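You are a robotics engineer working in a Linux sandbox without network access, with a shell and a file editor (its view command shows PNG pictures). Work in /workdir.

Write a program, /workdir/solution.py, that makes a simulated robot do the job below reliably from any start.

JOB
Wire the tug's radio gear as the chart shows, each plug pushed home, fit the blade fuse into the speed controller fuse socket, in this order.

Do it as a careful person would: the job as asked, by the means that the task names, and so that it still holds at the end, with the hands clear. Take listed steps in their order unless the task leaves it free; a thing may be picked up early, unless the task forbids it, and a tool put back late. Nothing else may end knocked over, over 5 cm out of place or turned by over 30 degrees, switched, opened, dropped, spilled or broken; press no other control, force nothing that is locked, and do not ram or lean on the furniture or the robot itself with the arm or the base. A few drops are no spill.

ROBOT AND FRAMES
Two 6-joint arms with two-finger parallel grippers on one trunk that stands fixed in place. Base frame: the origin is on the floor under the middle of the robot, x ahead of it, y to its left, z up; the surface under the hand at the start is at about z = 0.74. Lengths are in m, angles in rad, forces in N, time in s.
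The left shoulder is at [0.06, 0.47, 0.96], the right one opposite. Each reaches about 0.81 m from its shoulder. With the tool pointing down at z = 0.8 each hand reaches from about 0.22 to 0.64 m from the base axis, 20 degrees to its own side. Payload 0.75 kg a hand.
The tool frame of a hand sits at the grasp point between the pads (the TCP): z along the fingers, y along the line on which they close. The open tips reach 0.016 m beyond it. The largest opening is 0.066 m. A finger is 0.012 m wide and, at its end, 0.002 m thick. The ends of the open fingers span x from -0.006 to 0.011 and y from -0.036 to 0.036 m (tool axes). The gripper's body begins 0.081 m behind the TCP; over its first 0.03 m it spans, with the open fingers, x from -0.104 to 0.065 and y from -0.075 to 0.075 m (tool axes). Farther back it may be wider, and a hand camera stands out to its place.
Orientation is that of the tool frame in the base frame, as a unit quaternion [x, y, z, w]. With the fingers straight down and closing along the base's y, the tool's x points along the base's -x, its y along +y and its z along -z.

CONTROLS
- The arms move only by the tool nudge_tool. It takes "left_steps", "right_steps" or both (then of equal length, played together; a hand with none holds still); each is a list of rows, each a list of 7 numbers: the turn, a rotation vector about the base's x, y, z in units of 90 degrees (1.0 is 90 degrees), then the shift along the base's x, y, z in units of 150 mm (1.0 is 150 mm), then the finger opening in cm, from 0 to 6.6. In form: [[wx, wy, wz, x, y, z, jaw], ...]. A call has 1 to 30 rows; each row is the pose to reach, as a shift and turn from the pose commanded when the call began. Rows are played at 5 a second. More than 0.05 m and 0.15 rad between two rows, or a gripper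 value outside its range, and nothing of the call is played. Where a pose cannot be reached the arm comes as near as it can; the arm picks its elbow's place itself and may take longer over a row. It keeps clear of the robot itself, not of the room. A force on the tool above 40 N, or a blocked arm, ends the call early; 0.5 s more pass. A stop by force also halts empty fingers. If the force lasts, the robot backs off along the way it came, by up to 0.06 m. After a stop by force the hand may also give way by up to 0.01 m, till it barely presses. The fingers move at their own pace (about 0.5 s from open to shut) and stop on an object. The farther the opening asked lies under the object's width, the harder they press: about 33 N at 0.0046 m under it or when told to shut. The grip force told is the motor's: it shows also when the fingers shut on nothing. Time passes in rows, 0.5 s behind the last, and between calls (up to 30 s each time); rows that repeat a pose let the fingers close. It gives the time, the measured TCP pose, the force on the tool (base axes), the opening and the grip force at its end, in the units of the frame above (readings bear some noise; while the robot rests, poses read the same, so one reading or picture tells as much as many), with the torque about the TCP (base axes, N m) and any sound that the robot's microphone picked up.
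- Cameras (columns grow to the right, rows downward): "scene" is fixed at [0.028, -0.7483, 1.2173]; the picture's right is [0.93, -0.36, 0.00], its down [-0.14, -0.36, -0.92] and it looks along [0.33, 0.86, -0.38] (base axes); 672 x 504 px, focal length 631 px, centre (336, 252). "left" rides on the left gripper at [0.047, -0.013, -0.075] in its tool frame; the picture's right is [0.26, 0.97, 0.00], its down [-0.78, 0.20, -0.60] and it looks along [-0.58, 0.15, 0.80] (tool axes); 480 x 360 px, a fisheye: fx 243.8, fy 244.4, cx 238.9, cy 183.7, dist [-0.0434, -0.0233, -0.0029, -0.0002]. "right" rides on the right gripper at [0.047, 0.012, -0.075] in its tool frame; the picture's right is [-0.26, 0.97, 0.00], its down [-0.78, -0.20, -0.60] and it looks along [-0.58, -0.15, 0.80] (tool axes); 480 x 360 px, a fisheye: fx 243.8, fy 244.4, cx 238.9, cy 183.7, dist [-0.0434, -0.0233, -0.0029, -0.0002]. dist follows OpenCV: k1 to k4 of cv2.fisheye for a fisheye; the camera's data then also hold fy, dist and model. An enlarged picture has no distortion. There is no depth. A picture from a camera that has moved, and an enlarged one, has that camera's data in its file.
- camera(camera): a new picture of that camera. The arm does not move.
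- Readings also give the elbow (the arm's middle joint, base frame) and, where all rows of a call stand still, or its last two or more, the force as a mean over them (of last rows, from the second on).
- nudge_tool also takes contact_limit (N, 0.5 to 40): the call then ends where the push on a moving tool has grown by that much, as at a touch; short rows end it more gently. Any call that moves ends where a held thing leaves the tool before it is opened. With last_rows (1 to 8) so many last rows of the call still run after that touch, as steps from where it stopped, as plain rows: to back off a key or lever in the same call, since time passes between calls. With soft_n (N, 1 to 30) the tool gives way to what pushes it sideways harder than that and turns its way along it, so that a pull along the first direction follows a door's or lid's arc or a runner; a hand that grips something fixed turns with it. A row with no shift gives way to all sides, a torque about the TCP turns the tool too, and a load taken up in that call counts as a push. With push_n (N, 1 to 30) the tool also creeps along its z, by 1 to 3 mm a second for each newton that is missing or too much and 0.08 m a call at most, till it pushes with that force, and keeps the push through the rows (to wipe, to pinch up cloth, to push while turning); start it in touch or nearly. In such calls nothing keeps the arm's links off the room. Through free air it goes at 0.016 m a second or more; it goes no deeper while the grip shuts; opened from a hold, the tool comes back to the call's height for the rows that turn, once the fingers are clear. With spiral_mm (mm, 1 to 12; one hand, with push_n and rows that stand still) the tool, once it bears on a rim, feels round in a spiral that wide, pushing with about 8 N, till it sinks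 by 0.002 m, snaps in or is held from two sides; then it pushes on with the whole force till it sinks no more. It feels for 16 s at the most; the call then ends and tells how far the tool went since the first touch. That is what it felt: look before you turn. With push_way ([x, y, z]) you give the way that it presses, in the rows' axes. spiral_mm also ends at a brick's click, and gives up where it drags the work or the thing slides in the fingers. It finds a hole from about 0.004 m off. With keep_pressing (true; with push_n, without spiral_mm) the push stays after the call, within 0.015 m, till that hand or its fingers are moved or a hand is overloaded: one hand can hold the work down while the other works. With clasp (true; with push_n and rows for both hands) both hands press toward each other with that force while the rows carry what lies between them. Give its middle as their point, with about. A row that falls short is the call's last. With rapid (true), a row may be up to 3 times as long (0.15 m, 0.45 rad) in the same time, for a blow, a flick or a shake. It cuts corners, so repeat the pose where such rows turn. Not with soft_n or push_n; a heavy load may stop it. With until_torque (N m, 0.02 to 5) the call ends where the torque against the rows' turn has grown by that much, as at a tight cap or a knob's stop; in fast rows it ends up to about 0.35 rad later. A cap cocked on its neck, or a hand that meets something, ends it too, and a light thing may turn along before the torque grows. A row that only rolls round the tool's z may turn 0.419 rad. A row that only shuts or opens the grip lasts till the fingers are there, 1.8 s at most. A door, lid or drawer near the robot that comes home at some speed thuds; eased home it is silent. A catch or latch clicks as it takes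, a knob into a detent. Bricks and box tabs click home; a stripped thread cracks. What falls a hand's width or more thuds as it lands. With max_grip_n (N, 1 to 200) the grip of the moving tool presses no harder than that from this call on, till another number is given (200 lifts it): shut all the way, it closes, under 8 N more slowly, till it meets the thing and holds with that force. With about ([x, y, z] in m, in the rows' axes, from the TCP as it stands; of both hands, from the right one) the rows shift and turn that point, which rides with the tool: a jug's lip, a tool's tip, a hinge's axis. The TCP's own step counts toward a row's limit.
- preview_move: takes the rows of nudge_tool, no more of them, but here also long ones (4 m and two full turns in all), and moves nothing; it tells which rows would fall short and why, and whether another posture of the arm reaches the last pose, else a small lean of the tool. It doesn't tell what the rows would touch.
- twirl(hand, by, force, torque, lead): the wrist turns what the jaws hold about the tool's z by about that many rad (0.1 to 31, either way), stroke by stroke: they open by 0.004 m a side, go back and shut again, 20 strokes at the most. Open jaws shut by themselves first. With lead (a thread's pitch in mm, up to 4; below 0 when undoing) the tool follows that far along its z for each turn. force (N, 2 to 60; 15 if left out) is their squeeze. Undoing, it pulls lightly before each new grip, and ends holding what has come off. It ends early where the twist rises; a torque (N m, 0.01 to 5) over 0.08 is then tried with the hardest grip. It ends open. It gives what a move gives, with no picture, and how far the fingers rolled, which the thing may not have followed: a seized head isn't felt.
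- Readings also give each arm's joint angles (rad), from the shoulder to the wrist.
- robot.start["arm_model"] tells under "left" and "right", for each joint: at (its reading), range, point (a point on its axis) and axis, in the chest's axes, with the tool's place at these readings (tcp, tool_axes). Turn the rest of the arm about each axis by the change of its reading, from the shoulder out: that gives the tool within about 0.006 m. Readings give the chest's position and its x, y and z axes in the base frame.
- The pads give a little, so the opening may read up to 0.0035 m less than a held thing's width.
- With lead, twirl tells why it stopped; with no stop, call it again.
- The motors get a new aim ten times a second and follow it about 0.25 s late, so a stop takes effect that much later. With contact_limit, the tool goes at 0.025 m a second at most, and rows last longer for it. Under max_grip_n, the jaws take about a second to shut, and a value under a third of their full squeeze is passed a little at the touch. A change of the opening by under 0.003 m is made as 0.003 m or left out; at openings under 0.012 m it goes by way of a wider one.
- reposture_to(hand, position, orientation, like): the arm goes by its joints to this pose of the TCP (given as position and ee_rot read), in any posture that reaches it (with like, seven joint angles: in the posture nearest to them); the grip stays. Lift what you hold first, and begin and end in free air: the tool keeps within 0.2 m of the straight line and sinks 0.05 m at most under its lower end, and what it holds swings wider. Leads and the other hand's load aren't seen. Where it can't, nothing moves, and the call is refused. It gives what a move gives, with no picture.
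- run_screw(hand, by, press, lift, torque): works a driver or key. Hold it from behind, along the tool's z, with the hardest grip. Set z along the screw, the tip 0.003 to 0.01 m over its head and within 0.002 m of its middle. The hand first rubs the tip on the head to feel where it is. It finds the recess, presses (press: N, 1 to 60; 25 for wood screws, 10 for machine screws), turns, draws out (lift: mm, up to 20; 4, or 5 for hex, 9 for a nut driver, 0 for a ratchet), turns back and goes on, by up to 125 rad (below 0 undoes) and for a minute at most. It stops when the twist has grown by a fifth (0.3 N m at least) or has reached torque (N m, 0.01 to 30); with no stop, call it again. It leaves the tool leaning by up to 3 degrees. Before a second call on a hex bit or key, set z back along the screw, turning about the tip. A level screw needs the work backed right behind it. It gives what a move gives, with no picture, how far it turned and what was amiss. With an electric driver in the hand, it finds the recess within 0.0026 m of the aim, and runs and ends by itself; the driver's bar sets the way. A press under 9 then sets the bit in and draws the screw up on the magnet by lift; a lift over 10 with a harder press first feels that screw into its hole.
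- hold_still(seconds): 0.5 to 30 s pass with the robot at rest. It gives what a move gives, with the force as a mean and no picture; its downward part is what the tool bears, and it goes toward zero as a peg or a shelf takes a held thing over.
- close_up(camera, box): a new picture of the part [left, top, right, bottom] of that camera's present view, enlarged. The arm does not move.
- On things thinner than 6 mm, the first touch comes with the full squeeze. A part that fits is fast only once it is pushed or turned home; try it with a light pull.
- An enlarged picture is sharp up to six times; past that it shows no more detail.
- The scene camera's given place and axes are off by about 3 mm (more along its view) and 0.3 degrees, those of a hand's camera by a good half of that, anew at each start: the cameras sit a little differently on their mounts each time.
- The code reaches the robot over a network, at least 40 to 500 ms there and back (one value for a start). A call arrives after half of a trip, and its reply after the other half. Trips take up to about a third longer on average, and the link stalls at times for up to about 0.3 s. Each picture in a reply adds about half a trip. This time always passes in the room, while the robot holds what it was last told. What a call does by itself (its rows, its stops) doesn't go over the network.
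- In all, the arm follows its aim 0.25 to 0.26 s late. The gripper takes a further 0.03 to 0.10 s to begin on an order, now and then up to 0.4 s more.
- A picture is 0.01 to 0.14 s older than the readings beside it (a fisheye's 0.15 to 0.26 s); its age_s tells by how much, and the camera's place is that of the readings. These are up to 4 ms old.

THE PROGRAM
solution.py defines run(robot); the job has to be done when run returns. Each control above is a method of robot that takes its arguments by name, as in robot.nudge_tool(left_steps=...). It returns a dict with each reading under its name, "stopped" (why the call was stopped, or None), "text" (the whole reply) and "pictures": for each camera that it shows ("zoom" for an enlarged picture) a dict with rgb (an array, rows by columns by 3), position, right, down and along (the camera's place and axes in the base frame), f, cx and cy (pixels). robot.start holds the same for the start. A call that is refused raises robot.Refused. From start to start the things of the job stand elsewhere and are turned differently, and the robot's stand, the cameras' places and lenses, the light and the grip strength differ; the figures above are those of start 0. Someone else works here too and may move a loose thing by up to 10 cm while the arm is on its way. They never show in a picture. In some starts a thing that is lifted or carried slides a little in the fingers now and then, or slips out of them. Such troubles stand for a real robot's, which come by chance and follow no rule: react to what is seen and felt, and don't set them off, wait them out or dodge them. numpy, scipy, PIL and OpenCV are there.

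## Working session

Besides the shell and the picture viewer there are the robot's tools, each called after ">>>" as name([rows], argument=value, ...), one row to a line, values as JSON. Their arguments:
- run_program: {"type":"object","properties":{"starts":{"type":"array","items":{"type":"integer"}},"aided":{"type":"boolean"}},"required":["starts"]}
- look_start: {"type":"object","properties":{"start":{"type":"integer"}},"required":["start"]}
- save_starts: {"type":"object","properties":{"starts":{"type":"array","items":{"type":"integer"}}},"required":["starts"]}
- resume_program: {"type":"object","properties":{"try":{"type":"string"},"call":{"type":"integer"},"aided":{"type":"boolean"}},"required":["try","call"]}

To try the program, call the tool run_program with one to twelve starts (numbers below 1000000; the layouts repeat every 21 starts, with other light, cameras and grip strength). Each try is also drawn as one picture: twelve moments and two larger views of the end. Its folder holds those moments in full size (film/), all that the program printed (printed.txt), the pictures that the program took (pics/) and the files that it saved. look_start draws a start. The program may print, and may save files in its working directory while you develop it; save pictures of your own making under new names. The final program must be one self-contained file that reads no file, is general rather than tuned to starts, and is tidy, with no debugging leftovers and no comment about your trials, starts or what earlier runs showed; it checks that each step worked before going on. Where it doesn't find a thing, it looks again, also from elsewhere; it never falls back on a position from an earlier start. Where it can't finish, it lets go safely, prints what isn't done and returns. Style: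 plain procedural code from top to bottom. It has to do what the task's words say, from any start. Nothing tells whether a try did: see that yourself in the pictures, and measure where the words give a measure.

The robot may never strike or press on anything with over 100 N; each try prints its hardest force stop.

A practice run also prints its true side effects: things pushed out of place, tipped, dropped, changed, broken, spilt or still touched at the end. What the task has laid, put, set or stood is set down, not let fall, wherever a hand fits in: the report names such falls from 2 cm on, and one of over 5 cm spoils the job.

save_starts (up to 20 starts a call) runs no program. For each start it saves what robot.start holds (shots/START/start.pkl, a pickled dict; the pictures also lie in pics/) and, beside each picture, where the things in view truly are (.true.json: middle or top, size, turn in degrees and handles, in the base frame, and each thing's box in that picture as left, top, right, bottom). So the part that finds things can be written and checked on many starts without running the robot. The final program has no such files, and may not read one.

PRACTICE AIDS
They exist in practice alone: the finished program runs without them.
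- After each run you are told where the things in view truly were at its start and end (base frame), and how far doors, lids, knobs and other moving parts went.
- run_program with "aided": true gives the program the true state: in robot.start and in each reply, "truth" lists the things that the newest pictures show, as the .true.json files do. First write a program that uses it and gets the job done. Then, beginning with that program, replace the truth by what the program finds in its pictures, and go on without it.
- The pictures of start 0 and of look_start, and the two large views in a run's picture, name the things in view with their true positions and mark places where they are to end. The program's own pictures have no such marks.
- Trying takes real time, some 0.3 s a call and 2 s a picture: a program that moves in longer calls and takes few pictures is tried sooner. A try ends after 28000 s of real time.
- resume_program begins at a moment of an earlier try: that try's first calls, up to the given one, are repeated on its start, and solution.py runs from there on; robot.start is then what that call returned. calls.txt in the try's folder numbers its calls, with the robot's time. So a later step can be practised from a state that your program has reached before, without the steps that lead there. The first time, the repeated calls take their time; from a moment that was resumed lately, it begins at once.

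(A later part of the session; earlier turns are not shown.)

>>> run_program(starts=[0], aided=true)

```text
start 0: the program ran to its end; ended at 16 s after 19 calls; force stops 0; side effects: none; picture: runs/003_start0/film.png
truly, at the start (base frame, m): red lead middle [0.445, 0.166, 0.743]; red plug middle [0.407, 0.292, 0.747], turned 14.0 degrees; red plug middle [0.483, 0.04, 0.747], turned -3.0 degrees; yellow lead middle [0.265, 0.017, 0.743]; yellow plug middle [0.269, 0.199, 0.747], turned -8.0 degrees; yellow plug middle [0.261, -0.164, 0.747], turned -5.0 degrees; blue lead middle [0.448, -0.134, 0.743]; blue plug middle [0.421, 0.013, 0.746], turned -169.0 degrees; blue plug middle [0.474, -0.28, 0.746], turned 10.0 degrees; green lead middle [0.304, -0.076, 0.743]; green plug middle [0.282, 0.101, 0.746], turned 7.0 degrees; green plug middle [0.327, -0.254, 0.746], turned -172.0 degrees; blade fuse middle [0.345, 0.21, 0.744], turned 31.0 degrees; propeller nozzle middle [0.315, -0.41, 0.758], turned -90.0 degrees; new propeller middle [0.455, -0.4, 0.757], turned -90.0 degrees
truly, at the end (base frame, m): red lead middle [0.445, 0.166, 0.743]; red plug middle [0.407, 0.292, 0.747], turned 14.0 degrees; red plug middle [0.483, 0.04, 0.747], turned -3.0 degrees; yellow lead middle [0.265, 0.017, 0.743]; yellow plug middle [0.269, 0.199, 0.747], turned -8.0 degrees; yellow plug middle [0.261, -0.164, 0.747], turned -5.0 degrees; blue lead middle [0.448, -0.134, 0.743]; blue plug middle [0.421, 0.013, 0.746], turned -169.0 degrees; blue plug middle [0.474, -0.28, 0.746], turned 10.0 degrees; green lead middle [0.304, -0.076, 0.743]; green plug middle [0.282, 0.101, 0.746], turned 7.0 degrees; green plug middle [0.327, -0.254,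 0.746], turned -172.0 degrees; blade fuse middle [0.345, 0.21, 0.744], turned 31.0 degrees; propeller nozzle middle [0.315, -0.41, 0.758], turned -90.0 degrees; new propeller middle [0.455, -0.4, 0.757], turned -90.0 degrees; spinner nut middle [0.285, -0.54, 0.752], turned -90.0 degrees
the last pose from here)', 'truth': [{'name': 'red lead', 'centre': [0.445, 0.166, 0.743], 'corners': [[0.413, 0.271, 0.747], [0.477, 0.06, 0.747], [0.477, 0.06, 0.747], [0.413, 0.271, 0.747]], 'top_z': 0.747}, {'name': 'red plug', 'centre': [0.407, 0.292, 0.747], 'size': [0.015, 0.015, 0.048], 'yaw': 14.0, 'tilt': 90, 'foot_top_z': [0.74, 0.755]}, {'name': 'red plug', 'centre': [0.483, 0.04, 0.747], 'size': [0.015, 0.015, 0.048], 'yaw': -3.0, 'tilt': 90, 'foot_top_z': [0.74, 0.755]}, {'name': 'yellow lead', 'centre': [0.265, 0.017, 0.743], 'corners': [[0.269, 0.177, 0.747], [0.262, -0.143, 0.747], [0.262, -0.143, 0.747], [0.269, 0.177, 0.747]], 'top_z': 0.747}, {'name': 'yellow plug', 'centre': [0.269, 0.199, 0.747], 'size': [0.015, 0.015, 0.048], 'yaw': -8.0, 'tilt': 90, 'foot_top_z': [0.74, 0.755]}, {'name': 'yellow plug', 'centre': [0.261, -0.164, 0.747], 'size': [0.015, 0.015, 0.048], 'yaw': -5.0, 'tilt': 90, 'foot_top_z': [0.74, 0.755]}, {'name': 'blue lead', 'centre': [0.448, -0.134, 0.743], 'corners': [[0.425, -0.011, 0.746], [0.47, -0.257, 0.746], [0.47, -0.257, 0.746], [0.425, -0.011, 0.746]], 'top_z': 0.746}, {'name': 'blue plug', 'centre': [0.421, 0.013, 0.746], 'size': [0.013, 0.013, 0.052], 'yaw': -169.0, 'tilt': 90, 'foot_top_z': [0.739, 0.754]}, {'name': 'blue plug', 'centre': [0.474, -0.28, 0.746], 'size': [0.013, 0.013, 0.052], 'yaw': 10.0, 'tilt': 90, 'foot_top_z': [0.739, 0.754]}, {'name': 'green lead', 'centre': [0.304, -0.076, 0.743], 'corners': [[0.285, 0.077, 0.746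], [0.324, -0.23, 0.746], [0.324, -0.23, 0.746], [0.285, 0.077, 0.746]], 'top_z': 0.746}, {'name': 'green plug', 'centre': [0.282, 0.101, 0.746], 'size': [0.013, 0.013, 0.052], 'yaw': 7.0, 'tilt': 90, 'foot_top_z': [0.739, 0.754]}, {'name': 'green plug', 'centre': [0.327, -0.254, 0.746], 'size': [0.013, 0.013, 0.052], 'yaw': -172.0, 'tilt': 90, 'foot_top_z': [0.739, 0.754]}, {'name': 'blade fuse', 'centre': [0.345, 0.21, 0.744], 'size': [0.029, 0.009, 0.033], 'yaw': 31.0, 'tilt': 90, 'foot_top_z': [0.74, 0.749]}, {'name': 'speed controller fuse socket', 'centre': [0.555, 0.035, 0.802], 'size': [0.029, 0.029, 0.015], 'yaw': 90.0, 'tilt': 0, 'foot_top_z': [0.795, 0.81]}, {'name': 'propeller nozzle', 'centre': [0.315, -0.41, 0.758], 'size': [0.108, 0.058, 0.037], 'yaw': -90.0, 'tilt': 0, 'foot_top_z': [0.74, 0.777]}, {'name': 'new propeller', 'centre': [0.455, -0.4, 0.757], 'size': [0.037, 0.037, 0.026], 'yaw': -90.0, 'tilt': 0, 'foot_top_z': [0.744, 0.77]}], 'pictures': {}}
```

```bash
cd /workdir && ls runs/003_start0 runs/003_start0/pics; cat runs/003_start0/calls.txt | cut -c1-200; cut -c1-900 runs/003_start0/printed.txt
```

```text
runs/003_start0:
calls.txt
film
film.png
pics
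printed.txt
solution.py

runs/003_start0/pics:
000_left.json
000_left.png
000_right.json
000_right.png
000_scene.json
000_scene.png
001_zoom.json
001_zoom.png
002_zoom.json
002_zoom.png
003_zoom.json
003_zoom.png
005_right.json
005_right.png
006_zoom.json
006_zoom.png
007_zoom.json
007_zoom.png
009_right.json
009_right.png
010_zoom.json
010_zoom.png
016_left.json
016_left.png
017_zoom.json
017_zoom.png
019_left.json
019_left.png
020_zoom.json
020_zoom.png
1 0.1 s close_up
2 0.4 s close_up
3 0.7 s close_up
4 2.7 s nudge_tool
5 2.8 s camera
6 3.1 s close_up
7 3.4 s close_up
8 4.8 s nudge_tool
9 4.9 s camera
10 5.2 s close_up
11 6.5 s hold_still
12 9.0 s nudge_tool
13 11.8 s nudge_tool
14 12.0 s camera
15 12.3 s close_up
16 14.7 s nudge_tool
17 14.9 s camera
18 15.2 s close_up
19 15.4 s preview_move
/workdir/runs/003_start0 ['.link', 'solution.py', 'printed.txt', 'pics'] 3.13.15 (main, Aug  5 2026, 12:25:43) [GCC 15.3.0] ['Refused', 'start']
5.60 times; it has an f, cx and cy of its own
{'position': array([ 0.028 , -0.7483,  1.2173]), 'right': array([ 0.9339, -0.3576,  0.    ]), 'down': array([-0.137 , -0.3577, -0.9237]), 'along': array([ 0.3303,  0.8627, -0.383 ]), 'f': 3532.4, 'cx': -246.4, 'cy': 235.2, 'age_s': 0.051} (504, 672, 3)
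MOVE right [ 0.42 -0.08  0.86] 6 real 0.93 []
time_s: 2.7
left_position: [0.3088, 0.1746, 1.1103]
left_ee_rot: [-0.001, 1.0, 0.004, -0.003]
left_ft_force: [-0.2, 1.0, -1.0]
left_torque: [0.01, 0.05, 0.0]
left_opening: 0.0659
left_gripper_force: 0.1
left_joint angles: [0.871, 0.117, 0.0, 1.255, 0.0, 1.78, 0.871]
left_elbow: [0.1211, 0.398, 1.2511]
right_position: [0.415, -0.0837, 0.8629]
right_ee_rot: [-0.001, 1.0, -0.002, -0.002]
right_ft_force: [-9.9, -10.0, 1.1]
right_torque: [-0.21, 0.17, 0.0]
right_opening: 0.0659
right_gripper_force: 0.1
right_joint angles: [0.827, 0.702, 0.0, 1.168, 0.0, 1.278, 0.826]
right_elbow: [0.2221, -0.2938, 1.151]
right joints allow a turn about the tool's z of: [2.094, -3.84]
chest position: [0.0, -0.0, 0.9601]
chest axes: [[1.0, 0.0, 0.0], [0.0, 1.0, 0.0], [0.0, 0.0, 1.0]]
{'stopped': None, 'time_s': 2.7, 'left_position': [0.3088, 0.1746, 1.1103], 'left_ee_rot': [-0.001, 1.0, 0.004, -0.003], 'left_ft_force': [-0.2, 1.0, -1.0], 'left_torque': [0.01, 0.05, 0.0], 'left_opening': 0.0659, 'left_gripper_force': 0.1, 'left_joint angles': [0.871, 0.117, 0.0, 1.255, 0.0, 1.78, 0.871], 'left_elbow': [0.1211, 0.398, 1.2511], 'right_position': [0.415, -0.0837, 0.8629], 'right_ee_rot': [-0.001, 1.0, -0.002, -0.002], 'right_ft_force': [-9.9, -10.0, 1.1], 'right_torque': [-0.21, 0.17, 0.0], 'right_opening': 0.0659, 'right_gripper_force': 0.1, 'right_joint angles': [0.827, 0.702, 0.0, 1.168, 0.0, 1.278, 0.826], 'right_elbow': [0.2221, -0.2938, 1.151], "right joints allow a turn about the tool's z of": [2.094, -3.84], 'chest position': [0.0, -0.0, 0.9601], 'chest axes': [[1.0, 0.0, 0.0], [0.0, 1.0, 0.0], [0.0, 0.0, 1.0]], 'truth': [{'name': 'red lead', 'centre': [0.445, 0.
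taken
2.70 times; it has an f, cx and cy of its own
{'position': array([ 0.368 , -0.0703,  0.9372]), 'right': array([ 0.2533,  0.9674, -0.0025]), 'down': array([ 0.7774, -0.2021,  0.5958]), 'along': array([ 0.5758, -0.1529, -0.8031]), 'f': 657.4, 'cx': 236.2, 'cy': 342.9, 'age_s': 0.169} (480, 480, 3)
{'position': array([ 0.3681, -0.0703,  0.9372]), 'right': array([ 0.2534,  0.9674, -0.0023]), 'down': array([ 0.7773, -0.2022,  0.5958]), 'along': array([ 0.5759, -0.1528, -0.8031]), 'f': 166.0, 'cx': 236.0, 'cy': 250.4, 'age_s': 0.182} (480, 480, 3)
MOVE right [ 0.48 -0.08  0.8 ] 3 real 0.97 []
time_s: 4.8
left_position: [0.3087, 0.1746, 1.1104]
left_ee_rot: [-0.001, 1.0, 0.004, -0.003]
left_ft_force: [-0.9, 1.2, -0.4]
left_torque: [-0.05, 0.01, -0.01]
left_opening: 0.0659
left_gripper_force: 0.0
left_joint angles: [0.871, 0.117, 0.0, 1.255, 0.0, 1.78, 0.871]
left_elbow: [0.1211, 0.398, 1.2511]
right_position: [0.475, -0.0809, 0.8015]
right_ee_rot: [-0.001, 1.0, 0.0, 0.001]
right_ft_force: [-13.5, -13.0, 1.9]
right_torque: [0.14, -0.18, -0.03]
right_opening: 0.0149
right_gripper_force: 0.1
right_joint angles: [0.754, 0.96, 0.0, 0.887, -0.002, 1.293, 0.75]
right_elbow: [0.264, -0.278, 1.0831]
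right joints allow a turn about the tool's z of: [2.269, -3.665]
chest position: [0.0, -0.0, 0.9601]
chest axes: [[1.0, 0.0, 0.0], [0.0, 1.0, 0.0], [0.0, 0.0, 1.0]]
time_s: 6.5
left_position: [0.3087, 0.1745, 1.1104]
left_ee_rot: [-0.001, 1.0, 0.004, -0.003]
left_ft_force: [0.0, 1.6, -1.0]
left_mean force: [-0.22, 1.04, -0.69]
left_torque: [-0.04, -0.01, -0.04]
left_opening: 0.0659
left_gripper_force: 0.1
left_joint angles: [0.871, 0.117, 0.0, 1.253, 0.0, 1.78, 0.871]
left_elbow: [0.1211, 0.398, 1.2511]
right_position: [0.4764, -0.0802, 0.8011]
right_ee_rot: [-0.001, 1.0, 0.001, 0.002]
right_ft_force: [-14.2, -11.9, 0.6]
right_mean force: [-13.82, -12.27, 1.03]
right_torque: [0.16, -0.17, -0.03]
right_opening: 0.0149
right_gripper_force: 0.0
right_joint angles: [0.752, 0.967, 0.0, 0.876, -0.002, 1.297, 0.75]
right_elbow: [0.2649, -0.2779, 1.081]
chest position: [0.0, -0.0, 0.9601]
chest axes: [[1.0, 0.0, 0.0], [0.0, 1.0, 0.0], [0.0, 0.0, 1.0]]
MOVE right [ 0.38 -0.25  0.95] 9 real 1.8 []
MOVE left [0.5  0.06 0.88] 11 real 2.2 []
MOVE left [0.36 0.2  0.82] 7 real 1.84 []
{'stopped': None, 'text': 'left hand would fall short: row 1 (row 1: joint 2 at its end (1 is at the shoulder); short by 0.202 m and 0.0 rad; no clear posture reaches the last pose from here)', 'left hand would fall short': 'row 1 (row 1: joint 2 at its end (1 is at the shoulder); short by 0.202 m and 0.0 rad; no clear posture reaches the last pose from here)', 'truth': [{'name': 'red lead', 'centre': [0.445, 0.166, 0.743], 'corners': [[0.413, 0.271, 0.747], [0.477, 0.06, 0.747], [0.477, 0.06, 0.747], [0.413, 0.271, 0.747]], 'top_z': 0.747}, {'name': 'red plug', 'centre': [0.407, 0.292, 0.747], 'size': [0.015, 0.015, 0.048], 'yaw': 14.0, 'tilt': 90, 'foot_top_z': [0.74, 0.755]}, {'name': 'red plug', 'centre':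 [0.483, 0.04, 0.747], 'size': [0.015, 0.015, 0.048], 'yaw': -3.0, 'tilt': 90, 'foot_top_z': [0.74, 0.755]}, {'name': 'yellow lead', 'centre': [0.265, 0.017, 0.743], 'corners': [[0.2
```

```bash
cd /workdir && cat > mont.py <<'EOF'
import sys, cv2, numpy as np, os
def mont(files, out, cols=3, h=480):
    ims=[]
    for f in files:
        im=cv2.imread(f) if isinstance(f,str) else f
        s=h/im.shape[0]; im=cv2.resize(im,None,fx=s,fy=s,interpolation=cv2.INTER_AREA if s<1 else cv2.INTER_CUBIC)
        if isinstance(f,str): cv2.putText(im,os.path.basename(f)[:-4],(4,16),0,0.5,(0,255,255),1)
        ims.append(im)
    rows=[np.hstack(ims[i:i+cols]) for i in range(0,len(ims),cols)]
    W=max(r.shape[1] for r in rows)
    cv2.imwrite(out,np.vstack([np.pad(r,((0,0),(0,W-r.shape[1]),(0,0))) for r in rows]))
if __name__=='__main__':
    mont(sys.argv[4:],sys.argv[1],int(sys.argv[2]),int(sys.argv[3]))
EOF
P=runs/003_start0/pics; python3 mont.py tmp/a.png 3 480 $P/001* $P/002* $P/003* 2>/dev/null || python3 mont.py tmp/a.png 3 480 $P/00[123]*.png; python3 mont.py tmp/b.png 3 480 $P/00[5679]*.png $P/01*.png $P/02*.png
```

```text
(no output)
```

View /workdir/tmp/a.png

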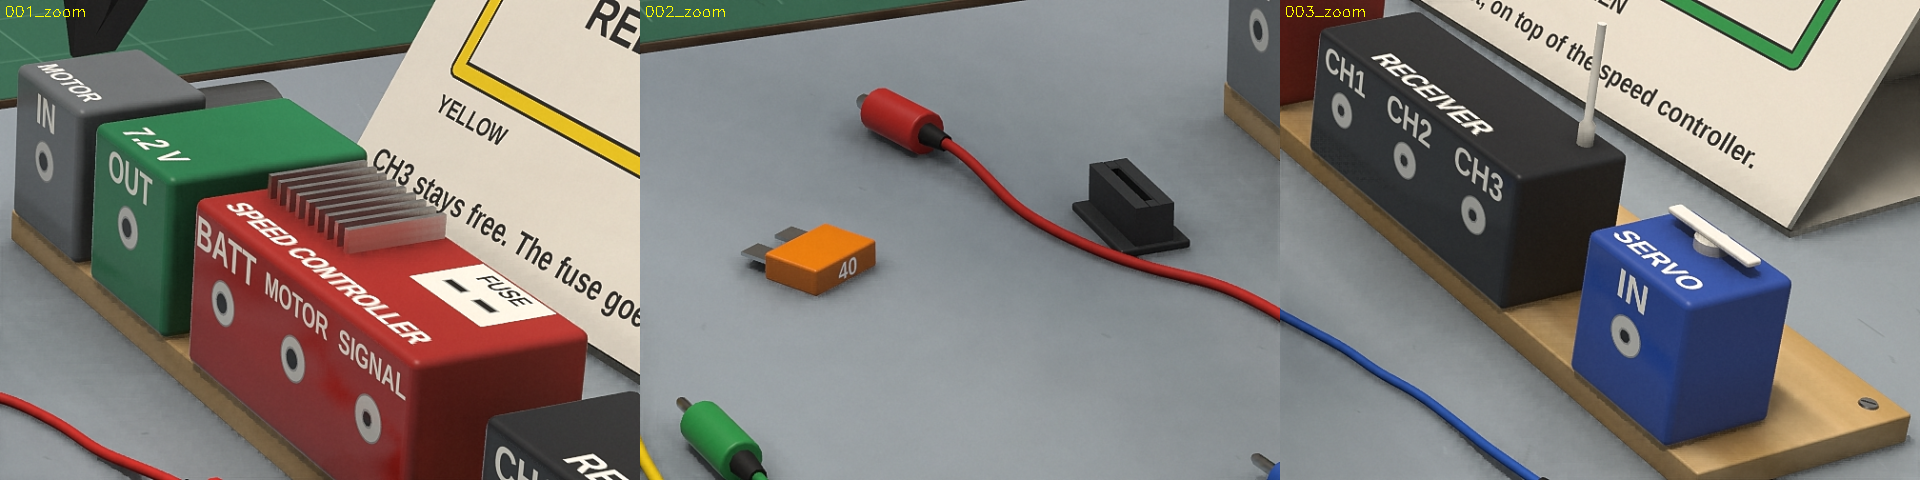

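View /workdir/tmp/b.png

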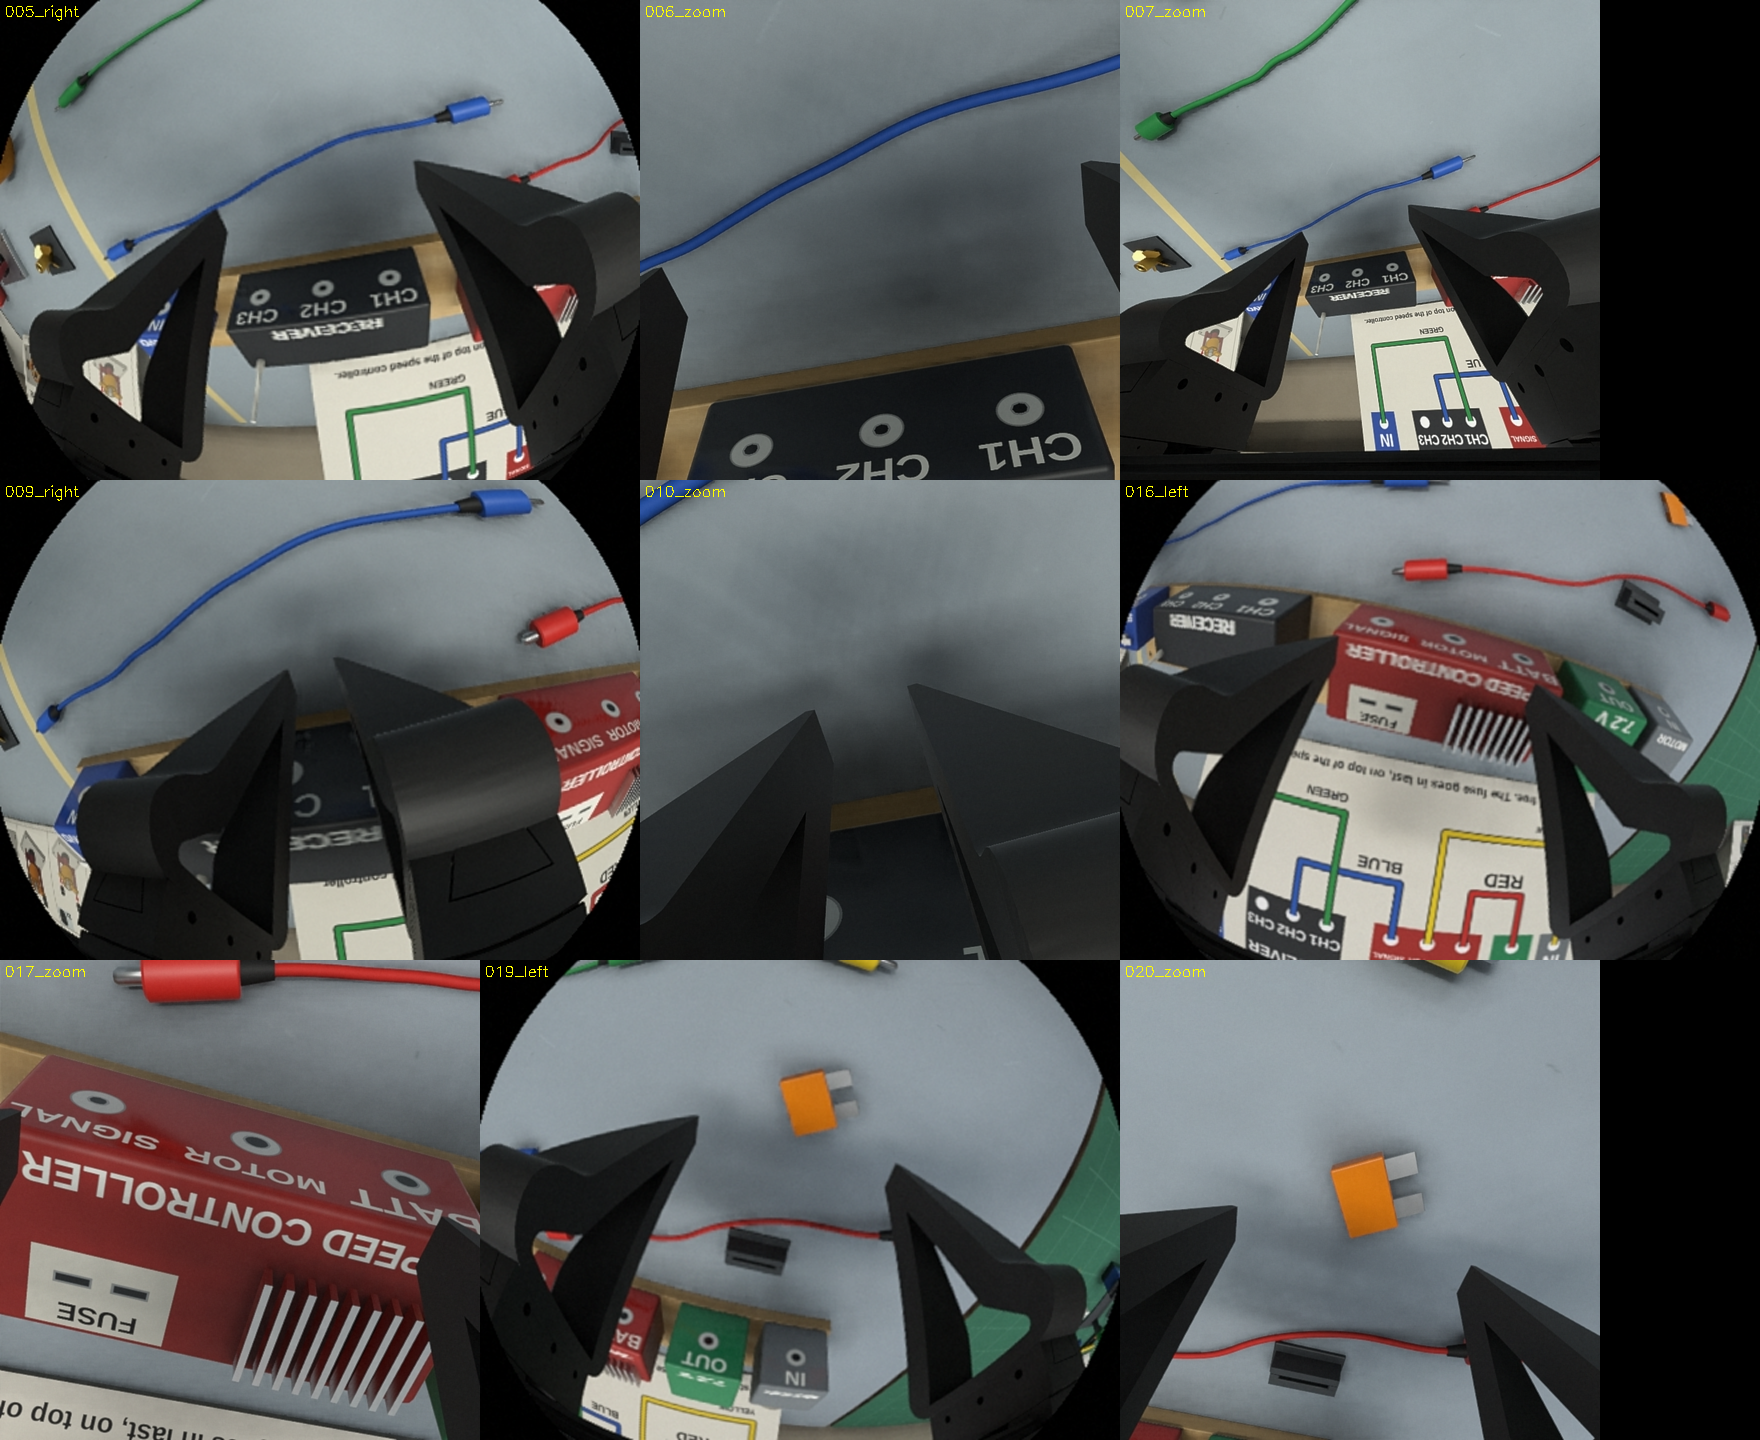

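```bash
cd /workdir && python3 -c "
import json,pickle,numpy as np
names=set()
for s in range(24):
    T={}
    d=pickle.load(open(f'shots/{s}/start.pkl','rb'))
    for c in ['scene','left','right']:
        for t in json.load(open(f'shots/{s}/pics/000_{c}.true.json'))['things']:
            T[t['name']]=t; names.add(t['name'])
    L=d['pictures']['left']; R=d['pictures']['right']
    print(s,[(k[:6],T[k]['centre'],T[k]['yaw']) for k in T if 'socket' in k or 'nozzle' in k], L['f'],L['cx'],L['cy'],R['f'],R['cx'],R['cy'],d['pictures']['scene']['f'], d['left_opening'])
print(names)
from scipy.spatial.transform import Rotation as Rot
for s in range(8):
    d=pickle.load(open(f'shots/{s}/start.pkl','rb'))
    for h in ['left','right']:
        R=Rot.from_quat(d[h+'_ee_rot']).inv(); p=d['pictures'][h]
        print(s,h,R.apply(p['position']-d[h+'_position']).round(4),R.apply(p['along']).round(3),R.apply(p['right']).round(3),p['dist'])
"; grep -o '"goal[^}]*' -r shots | head -3
```

```text
0 [('propel', [0.315, -0.41, 0.758], -90.0)] 243.8 238.9 183.7 243.8 238.9 183.7 630.8 0.0659
1 [('propel', [0.315, -0.31, 0.758], -90.0)] 243.8 238.9 183.7 243.8 238.9 183.7 627.8 0.066
2 [] 243.8 238.9 183.7 243.8 238.9 183.7 564.3 0.0661
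3 [('propel', [0.315, -0.41, 0.758], -90.0)] 243.8 238.9 183.7 243.8 238.9 183.7 682.2 0.0659
4 [('propel', [0.315, -0.41, 0.758], -90.0)] 243.8 238.9 183.7 243.8 238.9 183.7 685.3 0.0661
5 [('propel', [0.315, -0.36, 0.758], -90.0)] 243.8 238.9 183.7 243.8 238.9 183.7 692.4 0.066
6 [('propel', [0.315, -0.41, 0.758], -90.0)] 243.8 238.9 183.7 243.8 238.9 183.7 598.5 0.0659
7 [('propel', [0.315, -0.46, 0.758], -90.0)] 243.8 238.9 183.7 243.8 238.9 183.7 629.7 0.0661
8 [('propel', [0.315, -0.51, 0.758], -90.0)] 243.8 238.9 183.7 243.8 238.9 183.7 507.3 0.066
9 [] 243.8 238.9 183.7 243.8 238.9 183.7 676.3 0.0661
10 [('propel', [0.315, -0.46, 0.758], -90.0)] 243.8 238.9 183.7 243.8 238.9 183.7 557.6 0.066
11 [('propel', [0.315, -0.46, 0.758], -90.0)] 243.8 238.9 183.7 243.8 238.9 183.7 678.5 0.066
12 [('propel', [0.315, -0.41, 0.758], -90.0)] 243.8 238.9 183.7 243.8 238.9 183.7 640.8 0.0661
13 [('propel', [0.315, -0.41, 0.758], -90.0)] 243.8 238.9 183.7 243.8 238.9 183.7 692.4 0.066
14 [('propel', [0.315, -0.41, 0.758], -90.0)] 243.8 238.9 183.7 243.8 238.9 183.7 654.5 0.0659
15 [('propel', [0.315, -0.41, 0.758], -90.0)] 243.8 238.9 183.7 243.8 238.9 183.7 572.9 0.0659
16 [('propel', [0.315, -0.41, 0.758], -90.0)] 243.8 238.9 183.7 243.8 238.9 183.7 590.3 0.066
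17 [('propel', [0.315, -0.51, 0.758], -90.0)] 243.8 238.9 183.7 243.8 238.9 183.7 618.8 0.0659
18 [('propel', [0.315, -0.41, 0.758], -90.0)] 243.8 238.9 183.7 243.8 238.9 183.7 692.4 0.066
19 [('propel', [0.315, -0.46, 0.758], -90.0)] 243.8 238.9 183.7 243.8 238.9 183.7 615.4 0.0661
20 [('propel', [0.315, -0.41, 0.758], -90.0)] 243.8 238.9 183.7 243.8 238.9 183.7 639.4 0.066
21 [('propel', [0.315, -0.41, 0.758], -90.0)] 243.8 238.9 183.7 243.8 238.9 183.7 626.9 0.066
22 [('propel', [0.315, -0.31, 0.758], -90.0)] 243.8 238.9 183.7 243.8 238.9 183.7 675.3 0.066
23 [('propel', [0.315, -0.41, 0.758], -90.0)] 243.8 238.9 183.7 243.8 238.9 183.7 632.9 0.0661
{'red plug', 'yellow lead', 'green plug', 'propeller nozzle', 'wiring chart', 'blue lead', 'red lead', 'blade fuse', 'green lead', 'blue plug', 'new propeller', 'yellow plug'}
0 left [ 0.047  -0.0125 -0.0756] [-0.576  0.154  0.803] [ 0.257  0.967 -0.002] [-0.0434 -0.0233 -0.0029 -0.0002]
0 right [ 0.0483  0.0124 -0.0746] [-0.576 -0.153  0.803] [-0.254  0.967  0.001] [-0.0434 -0.0233 -0.0029 -0.0002]
1 left [ 0.0471 -0.0125 -0.0754] [-0.577  0.152  0.802] [0.255 0.967 0.   ] [-0.0434 -0.0233 -0.0029 -0.0002]
1 right [ 0.0455  0.0128 -0.0748] [-0.576 -0.152  0.803] [-0.257  0.967 -0.001] [-0.0434 -0.0233 -0.0029 -0.0002]
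2 left [ 0.0472 -0.0124 -0.0761] [-0.576  0.152  0.803] [0.257 0.966 0.001] [-0.0434 -0.0233 -0.0029 -0.0002]
2 right [ 0.0461  0.0113 -0.0742] [-0.576 -0.154  0.803] [-0.255  0.967  0.003] [-0.0434 -0.0233 -0.0029 -0.0002]
3 left [ 0.0472 -0.0128 -0.0757] [-0.577  0.152  0.803] [ 0.254  0.967 -0.001] [-0.0434 -0.0233 -0.0029 -0.0002]
3 right [ 0.046   0.0122 -0.0743] [-0.577 -0.153  0.802] [-0.257  0.967 -0.001] [-0.0434 -0.0233 -0.0029 -0.0002]
4 left [ 0.0484 -0.0126 -0.075 ] [-0.575  0.154  0.803] [ 0.257  0.966 -0.001] [-0.0434 -0.0233 -0.0029 -0.0002]
4 right [ 0.0456  0.0117 -0.0745] [-0.575 -0.154  0.804] [-0.256  0.967  0.002] [-0.0434 -0.0233 -0.0029 -0.0002]
5 left [ 0.0474 -0.0126 -0.0761] [-0.578  0.151  0.802] [0.255 0.967 0.002] [-0.0434 -0.0233 -0.0029 -0.0002]
5 right [ 0.0468  0.0141 -0.0744] [-0.577 -0.154  0.802] [-0.258  0.966  0.   ] [-0.0434 -0.0233 -0.0029 -0.0002]
6 left [ 0.0473 -0.0126 -0.0759] [-0.578  0.155  0.802] [ 0.257  0.966 -0.001] [-0.0434 -0.0233 -0.0029 -0.0002]
6 right [ 0.046   0.0114 -0.0746] [-0.575 -0.152  0.804] [-0.256  0.967 -0.   ] [-0.0434 -0.0233 -0.0029 -0.0002]
7 left [ 0.0471 -0.0125 -0.0757] [-0.576  0.151  0.803] [0.256 0.967 0.001] [-0.0434 -0.0233 -0.0029 -0.0002]
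7 right [ 0.0483  0.0117 -0.0743] [-0.576 -0.156  0.802] [-0.256  0.967  0.003] [-0.0434 -0.0233 -0.0029 -0.0002]
```

```bash
cd /workdir && python3 -c "
import cv2, numpy as np
from mont import mont
ims=[]
for h,box in (('right',(300,110,340,150)),('right',(145,150,185,190))):
  for s in range(0,10):
    im=cv2.imread(f'shots/{s}/pics/000_{h}.png')[box[1]:box[3],box[0]:box[2]]
    im=cv2.resize(im,None,fx=5,fy=5,interpolation=cv2.INTER_NEAREST); cv2.line(im,(60,0),(60,200),(0,255,255),1); cv2.line(im,(0,60),(200,60),(0,255,255),1)
    ims.append(im)
mont(ims,'tmp/a.png',10,200)
"; grep -h -o '{"name": "wiring chart[^}]*}' shots/*/pics/*.true.json | sort | uniq | head -4
```

```text
{"name": "wiring chart", "centre": [0.73, 0.01, 0.873], "size": [0.42, 0.193, 0.265], "yaw": -92.0, "tilt": 0, "foot_top_z": [0.74, 1.005], "box": [243, 198, 433, 358]}
{"name": "wiring chart", "centre": [0.73, 0.01, 0.873], "size": [0.42, 0.193, 0.265], "yaw": -92.0, "tilt": 0, "foot_top_z": [0.74, 1.005], "box": [44, 201, 260, 380]}
{"name": "wiring chart", "centre": [0.73, 0.01, 0.873], "size": [0.42, 0.193, 0.265], "yaw": -92.0, "tilt": 0, "foot_top_z": [0.74, 1.005], "box": [463, 121, 672, 344]}
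{"name": "wiring chart", "centre": [0.731, -0.064, 0.873], "size": [0.42, 0.193, 0.265], "yaw": -89.0, "tilt": 0, "foot_top_z": [0.74, 1.005], "box": [249, 187, 439, 354]}
```

View /workdir/tmp/a.png

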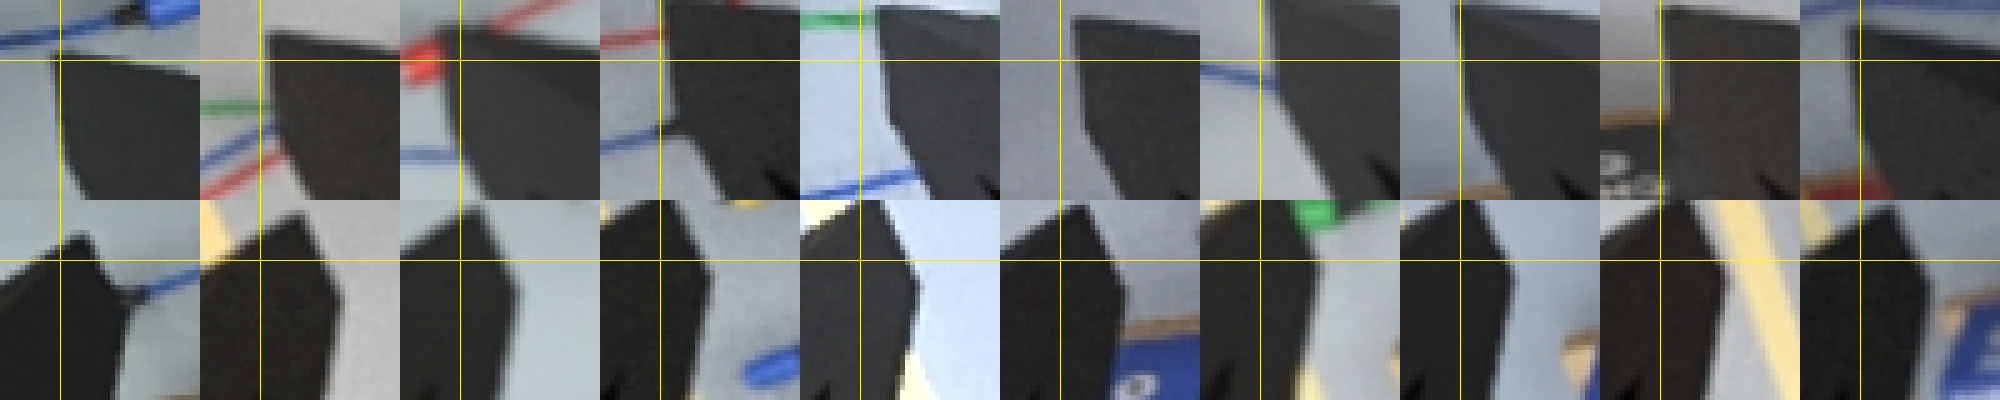

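```bash
cd /workdir && cat > xlib.py <<'EOF'
import numpy as np, time, os, sys, pickle, cv2
from scipy.spatial.transform import Rotation as Rot
DOWN = Rot.from_quat([0,1,0,0])
def project(p, X):
    X=np.atleast_2d(X); c=(X-np.array(p['position']))@np.array([p['right'],p['down'],p['along']]).T
    if p.get('model')=='fisheye':
        r=np.hypot(c[:,0],c[:,1])+1e-12; t=np.arctan2(r,c[:,2]); k=p['dist']
        td=t*(1+k[0]*t**2+k[1]*t**4+k[2]*t**6+k[3]*t**8)
        return np.c_[p['f']*td*c[:,0]/r+p['cx'],p['fy']*td*c[:,1]/r+p['cy']]
    return np.c_[p['f']*c[:,0]/c[:,2]+p['cx'],p['f']*c[:,1]/c[:,2]+p['cy']]
class Bot:
    def __init__(s,robot):
        s.r=robot; st=robot.start; s.last=st; s.log=[]
        s.cmd={h:[np.array(st[h+'_position']), Rot.from_quat(st[h+'_ee_rot'])] for h in ('left','right')}
        s.jaw={h:min(6.6,st[h+'_opening']*100) for h in ('left','right')}
    def note(s,name,r,**kw):
        d={k:v for k,v in r.items() if k not in('pictures',)}
        d['name']=name; d['cmd']={h:(c[0].copy(),c[1].as_quat()) for h,c in s.cmd.items()}; d.update(kw)
        d['pictures']={c:dict(p) for c,p in r.get('pictures',{}).items()}
        s.log.append(d)
        if 'left_position' in r: s.last=r
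    def save(s): pickle.dump(s.log,open('log.pkl','wb'))
    def pos(s,h): return np.array(s.last[h+'_position'])
    def rot(s,h): return Rot.from_quat(s.last[h+'_ee_rot'])
    def move(s,h,p,R=None,jaw=None,step=0.03,hold=0,**kw):
        p0,R0=s.cmd[h]
        if R is None: R=R0
        if jaw is None: jaw=s.jaw[h]
        d=np.array(p)-p0; w=(R*R0.inv()).as_rotvec()
        n=int(min(30-hold,max(1,np.ceil(np.linalg.norm(d)/step),np.ceil(np.linalg.norm(w)/0.12))))
        rows=[list(w*(i+1)/n/(np.pi/2))+list(d*(i+1)/n/0.15)+[jaw] for i in range(n)]
        rows+=[rows[-1]]*hold
        r=s.r.nudge_tool(**{h+'_steps':rows},**kw)
        s.cmd[h]=[np.array(p,float),R]; s.jaw[h]=jaw
        s.note('move',r,hand=h); return r
    def still(s,t=0.5):
        r=s.r.hold_still(seconds=t); s.note('still',r); return r
    def cam(s,c):
        r=s.r.camera(camera=c); s.note('cam',r,cam=c); return r['pictures'][c]
    def zoom(s,c,box):
        r=s.r.close_up(camera=c,box=[int(round(v)) for v in box]); s.note('zoom',r,cam=c); return r['pictures']['zoom']
    def show(s,h,tag=''):
        e=(s.rot(h)*s.cmd[h][1].inv()).as_rotvec()
        print(tag,'t',s.last['time_s'],'pos',s.pos(h),'err mm',((s.pos(h)-s.cmd[h][0])*1000).round(1),'deg',np.degrees(e).round(2),'F',s.last[h+'_ft_force'],'op',s.last[h+'_opening'],s.last[h+'_gripper_force'],s.last['stopped'] or '')
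EOF
cat xlib.py > solution.py; cat >> solution.py <<'EOF'
def run(robot):
    b=Bot(robot); st=robot.start
    yo=[t for t in st['truth'] if 'nozzle' in t['name']][0]['centre'][1]+0.41
    b.note('start',st,yo=yo)
    b.move('left',[0.2,0.3,1.05],DOWN); b.move('right',[0.2,-0.3,1.05],DOWN)
    sc=st['pictures']['scene']
    for y in (0.19,0.06,-0.1,-0.22):
        c=project(sc,[0.55,y+yo,0.785])[0]
        w=sc['f']*0.085/np.linalg.norm(sc['position']-[0.55,y+yo,0.785])
        box=[max(0,c[0]-w),max(0,c[1]-.75*w),min(672,c[0]+w),min(504,c[1]+.75*w)]
        b.zoom('scene',box)
    for h,y in (('left',0.17),('left',0.07),('right',-0.08),('right',-0.2)):
        for x,z,t in ((0.42,0.84,0),(0.49,0.88,0.3)):
            b.move(h,[x,y+yo,z],Rot.from_rotvec([0,-t,0])*DOWN); b.still(1); b.show(h)
            b.zoom(h,[100,60,380,320])
        if y in (0.07,): b.move(h,[0.25,0.3,1.0],DOWN)
    b.save()
EOF
```

```text
(no output)
```

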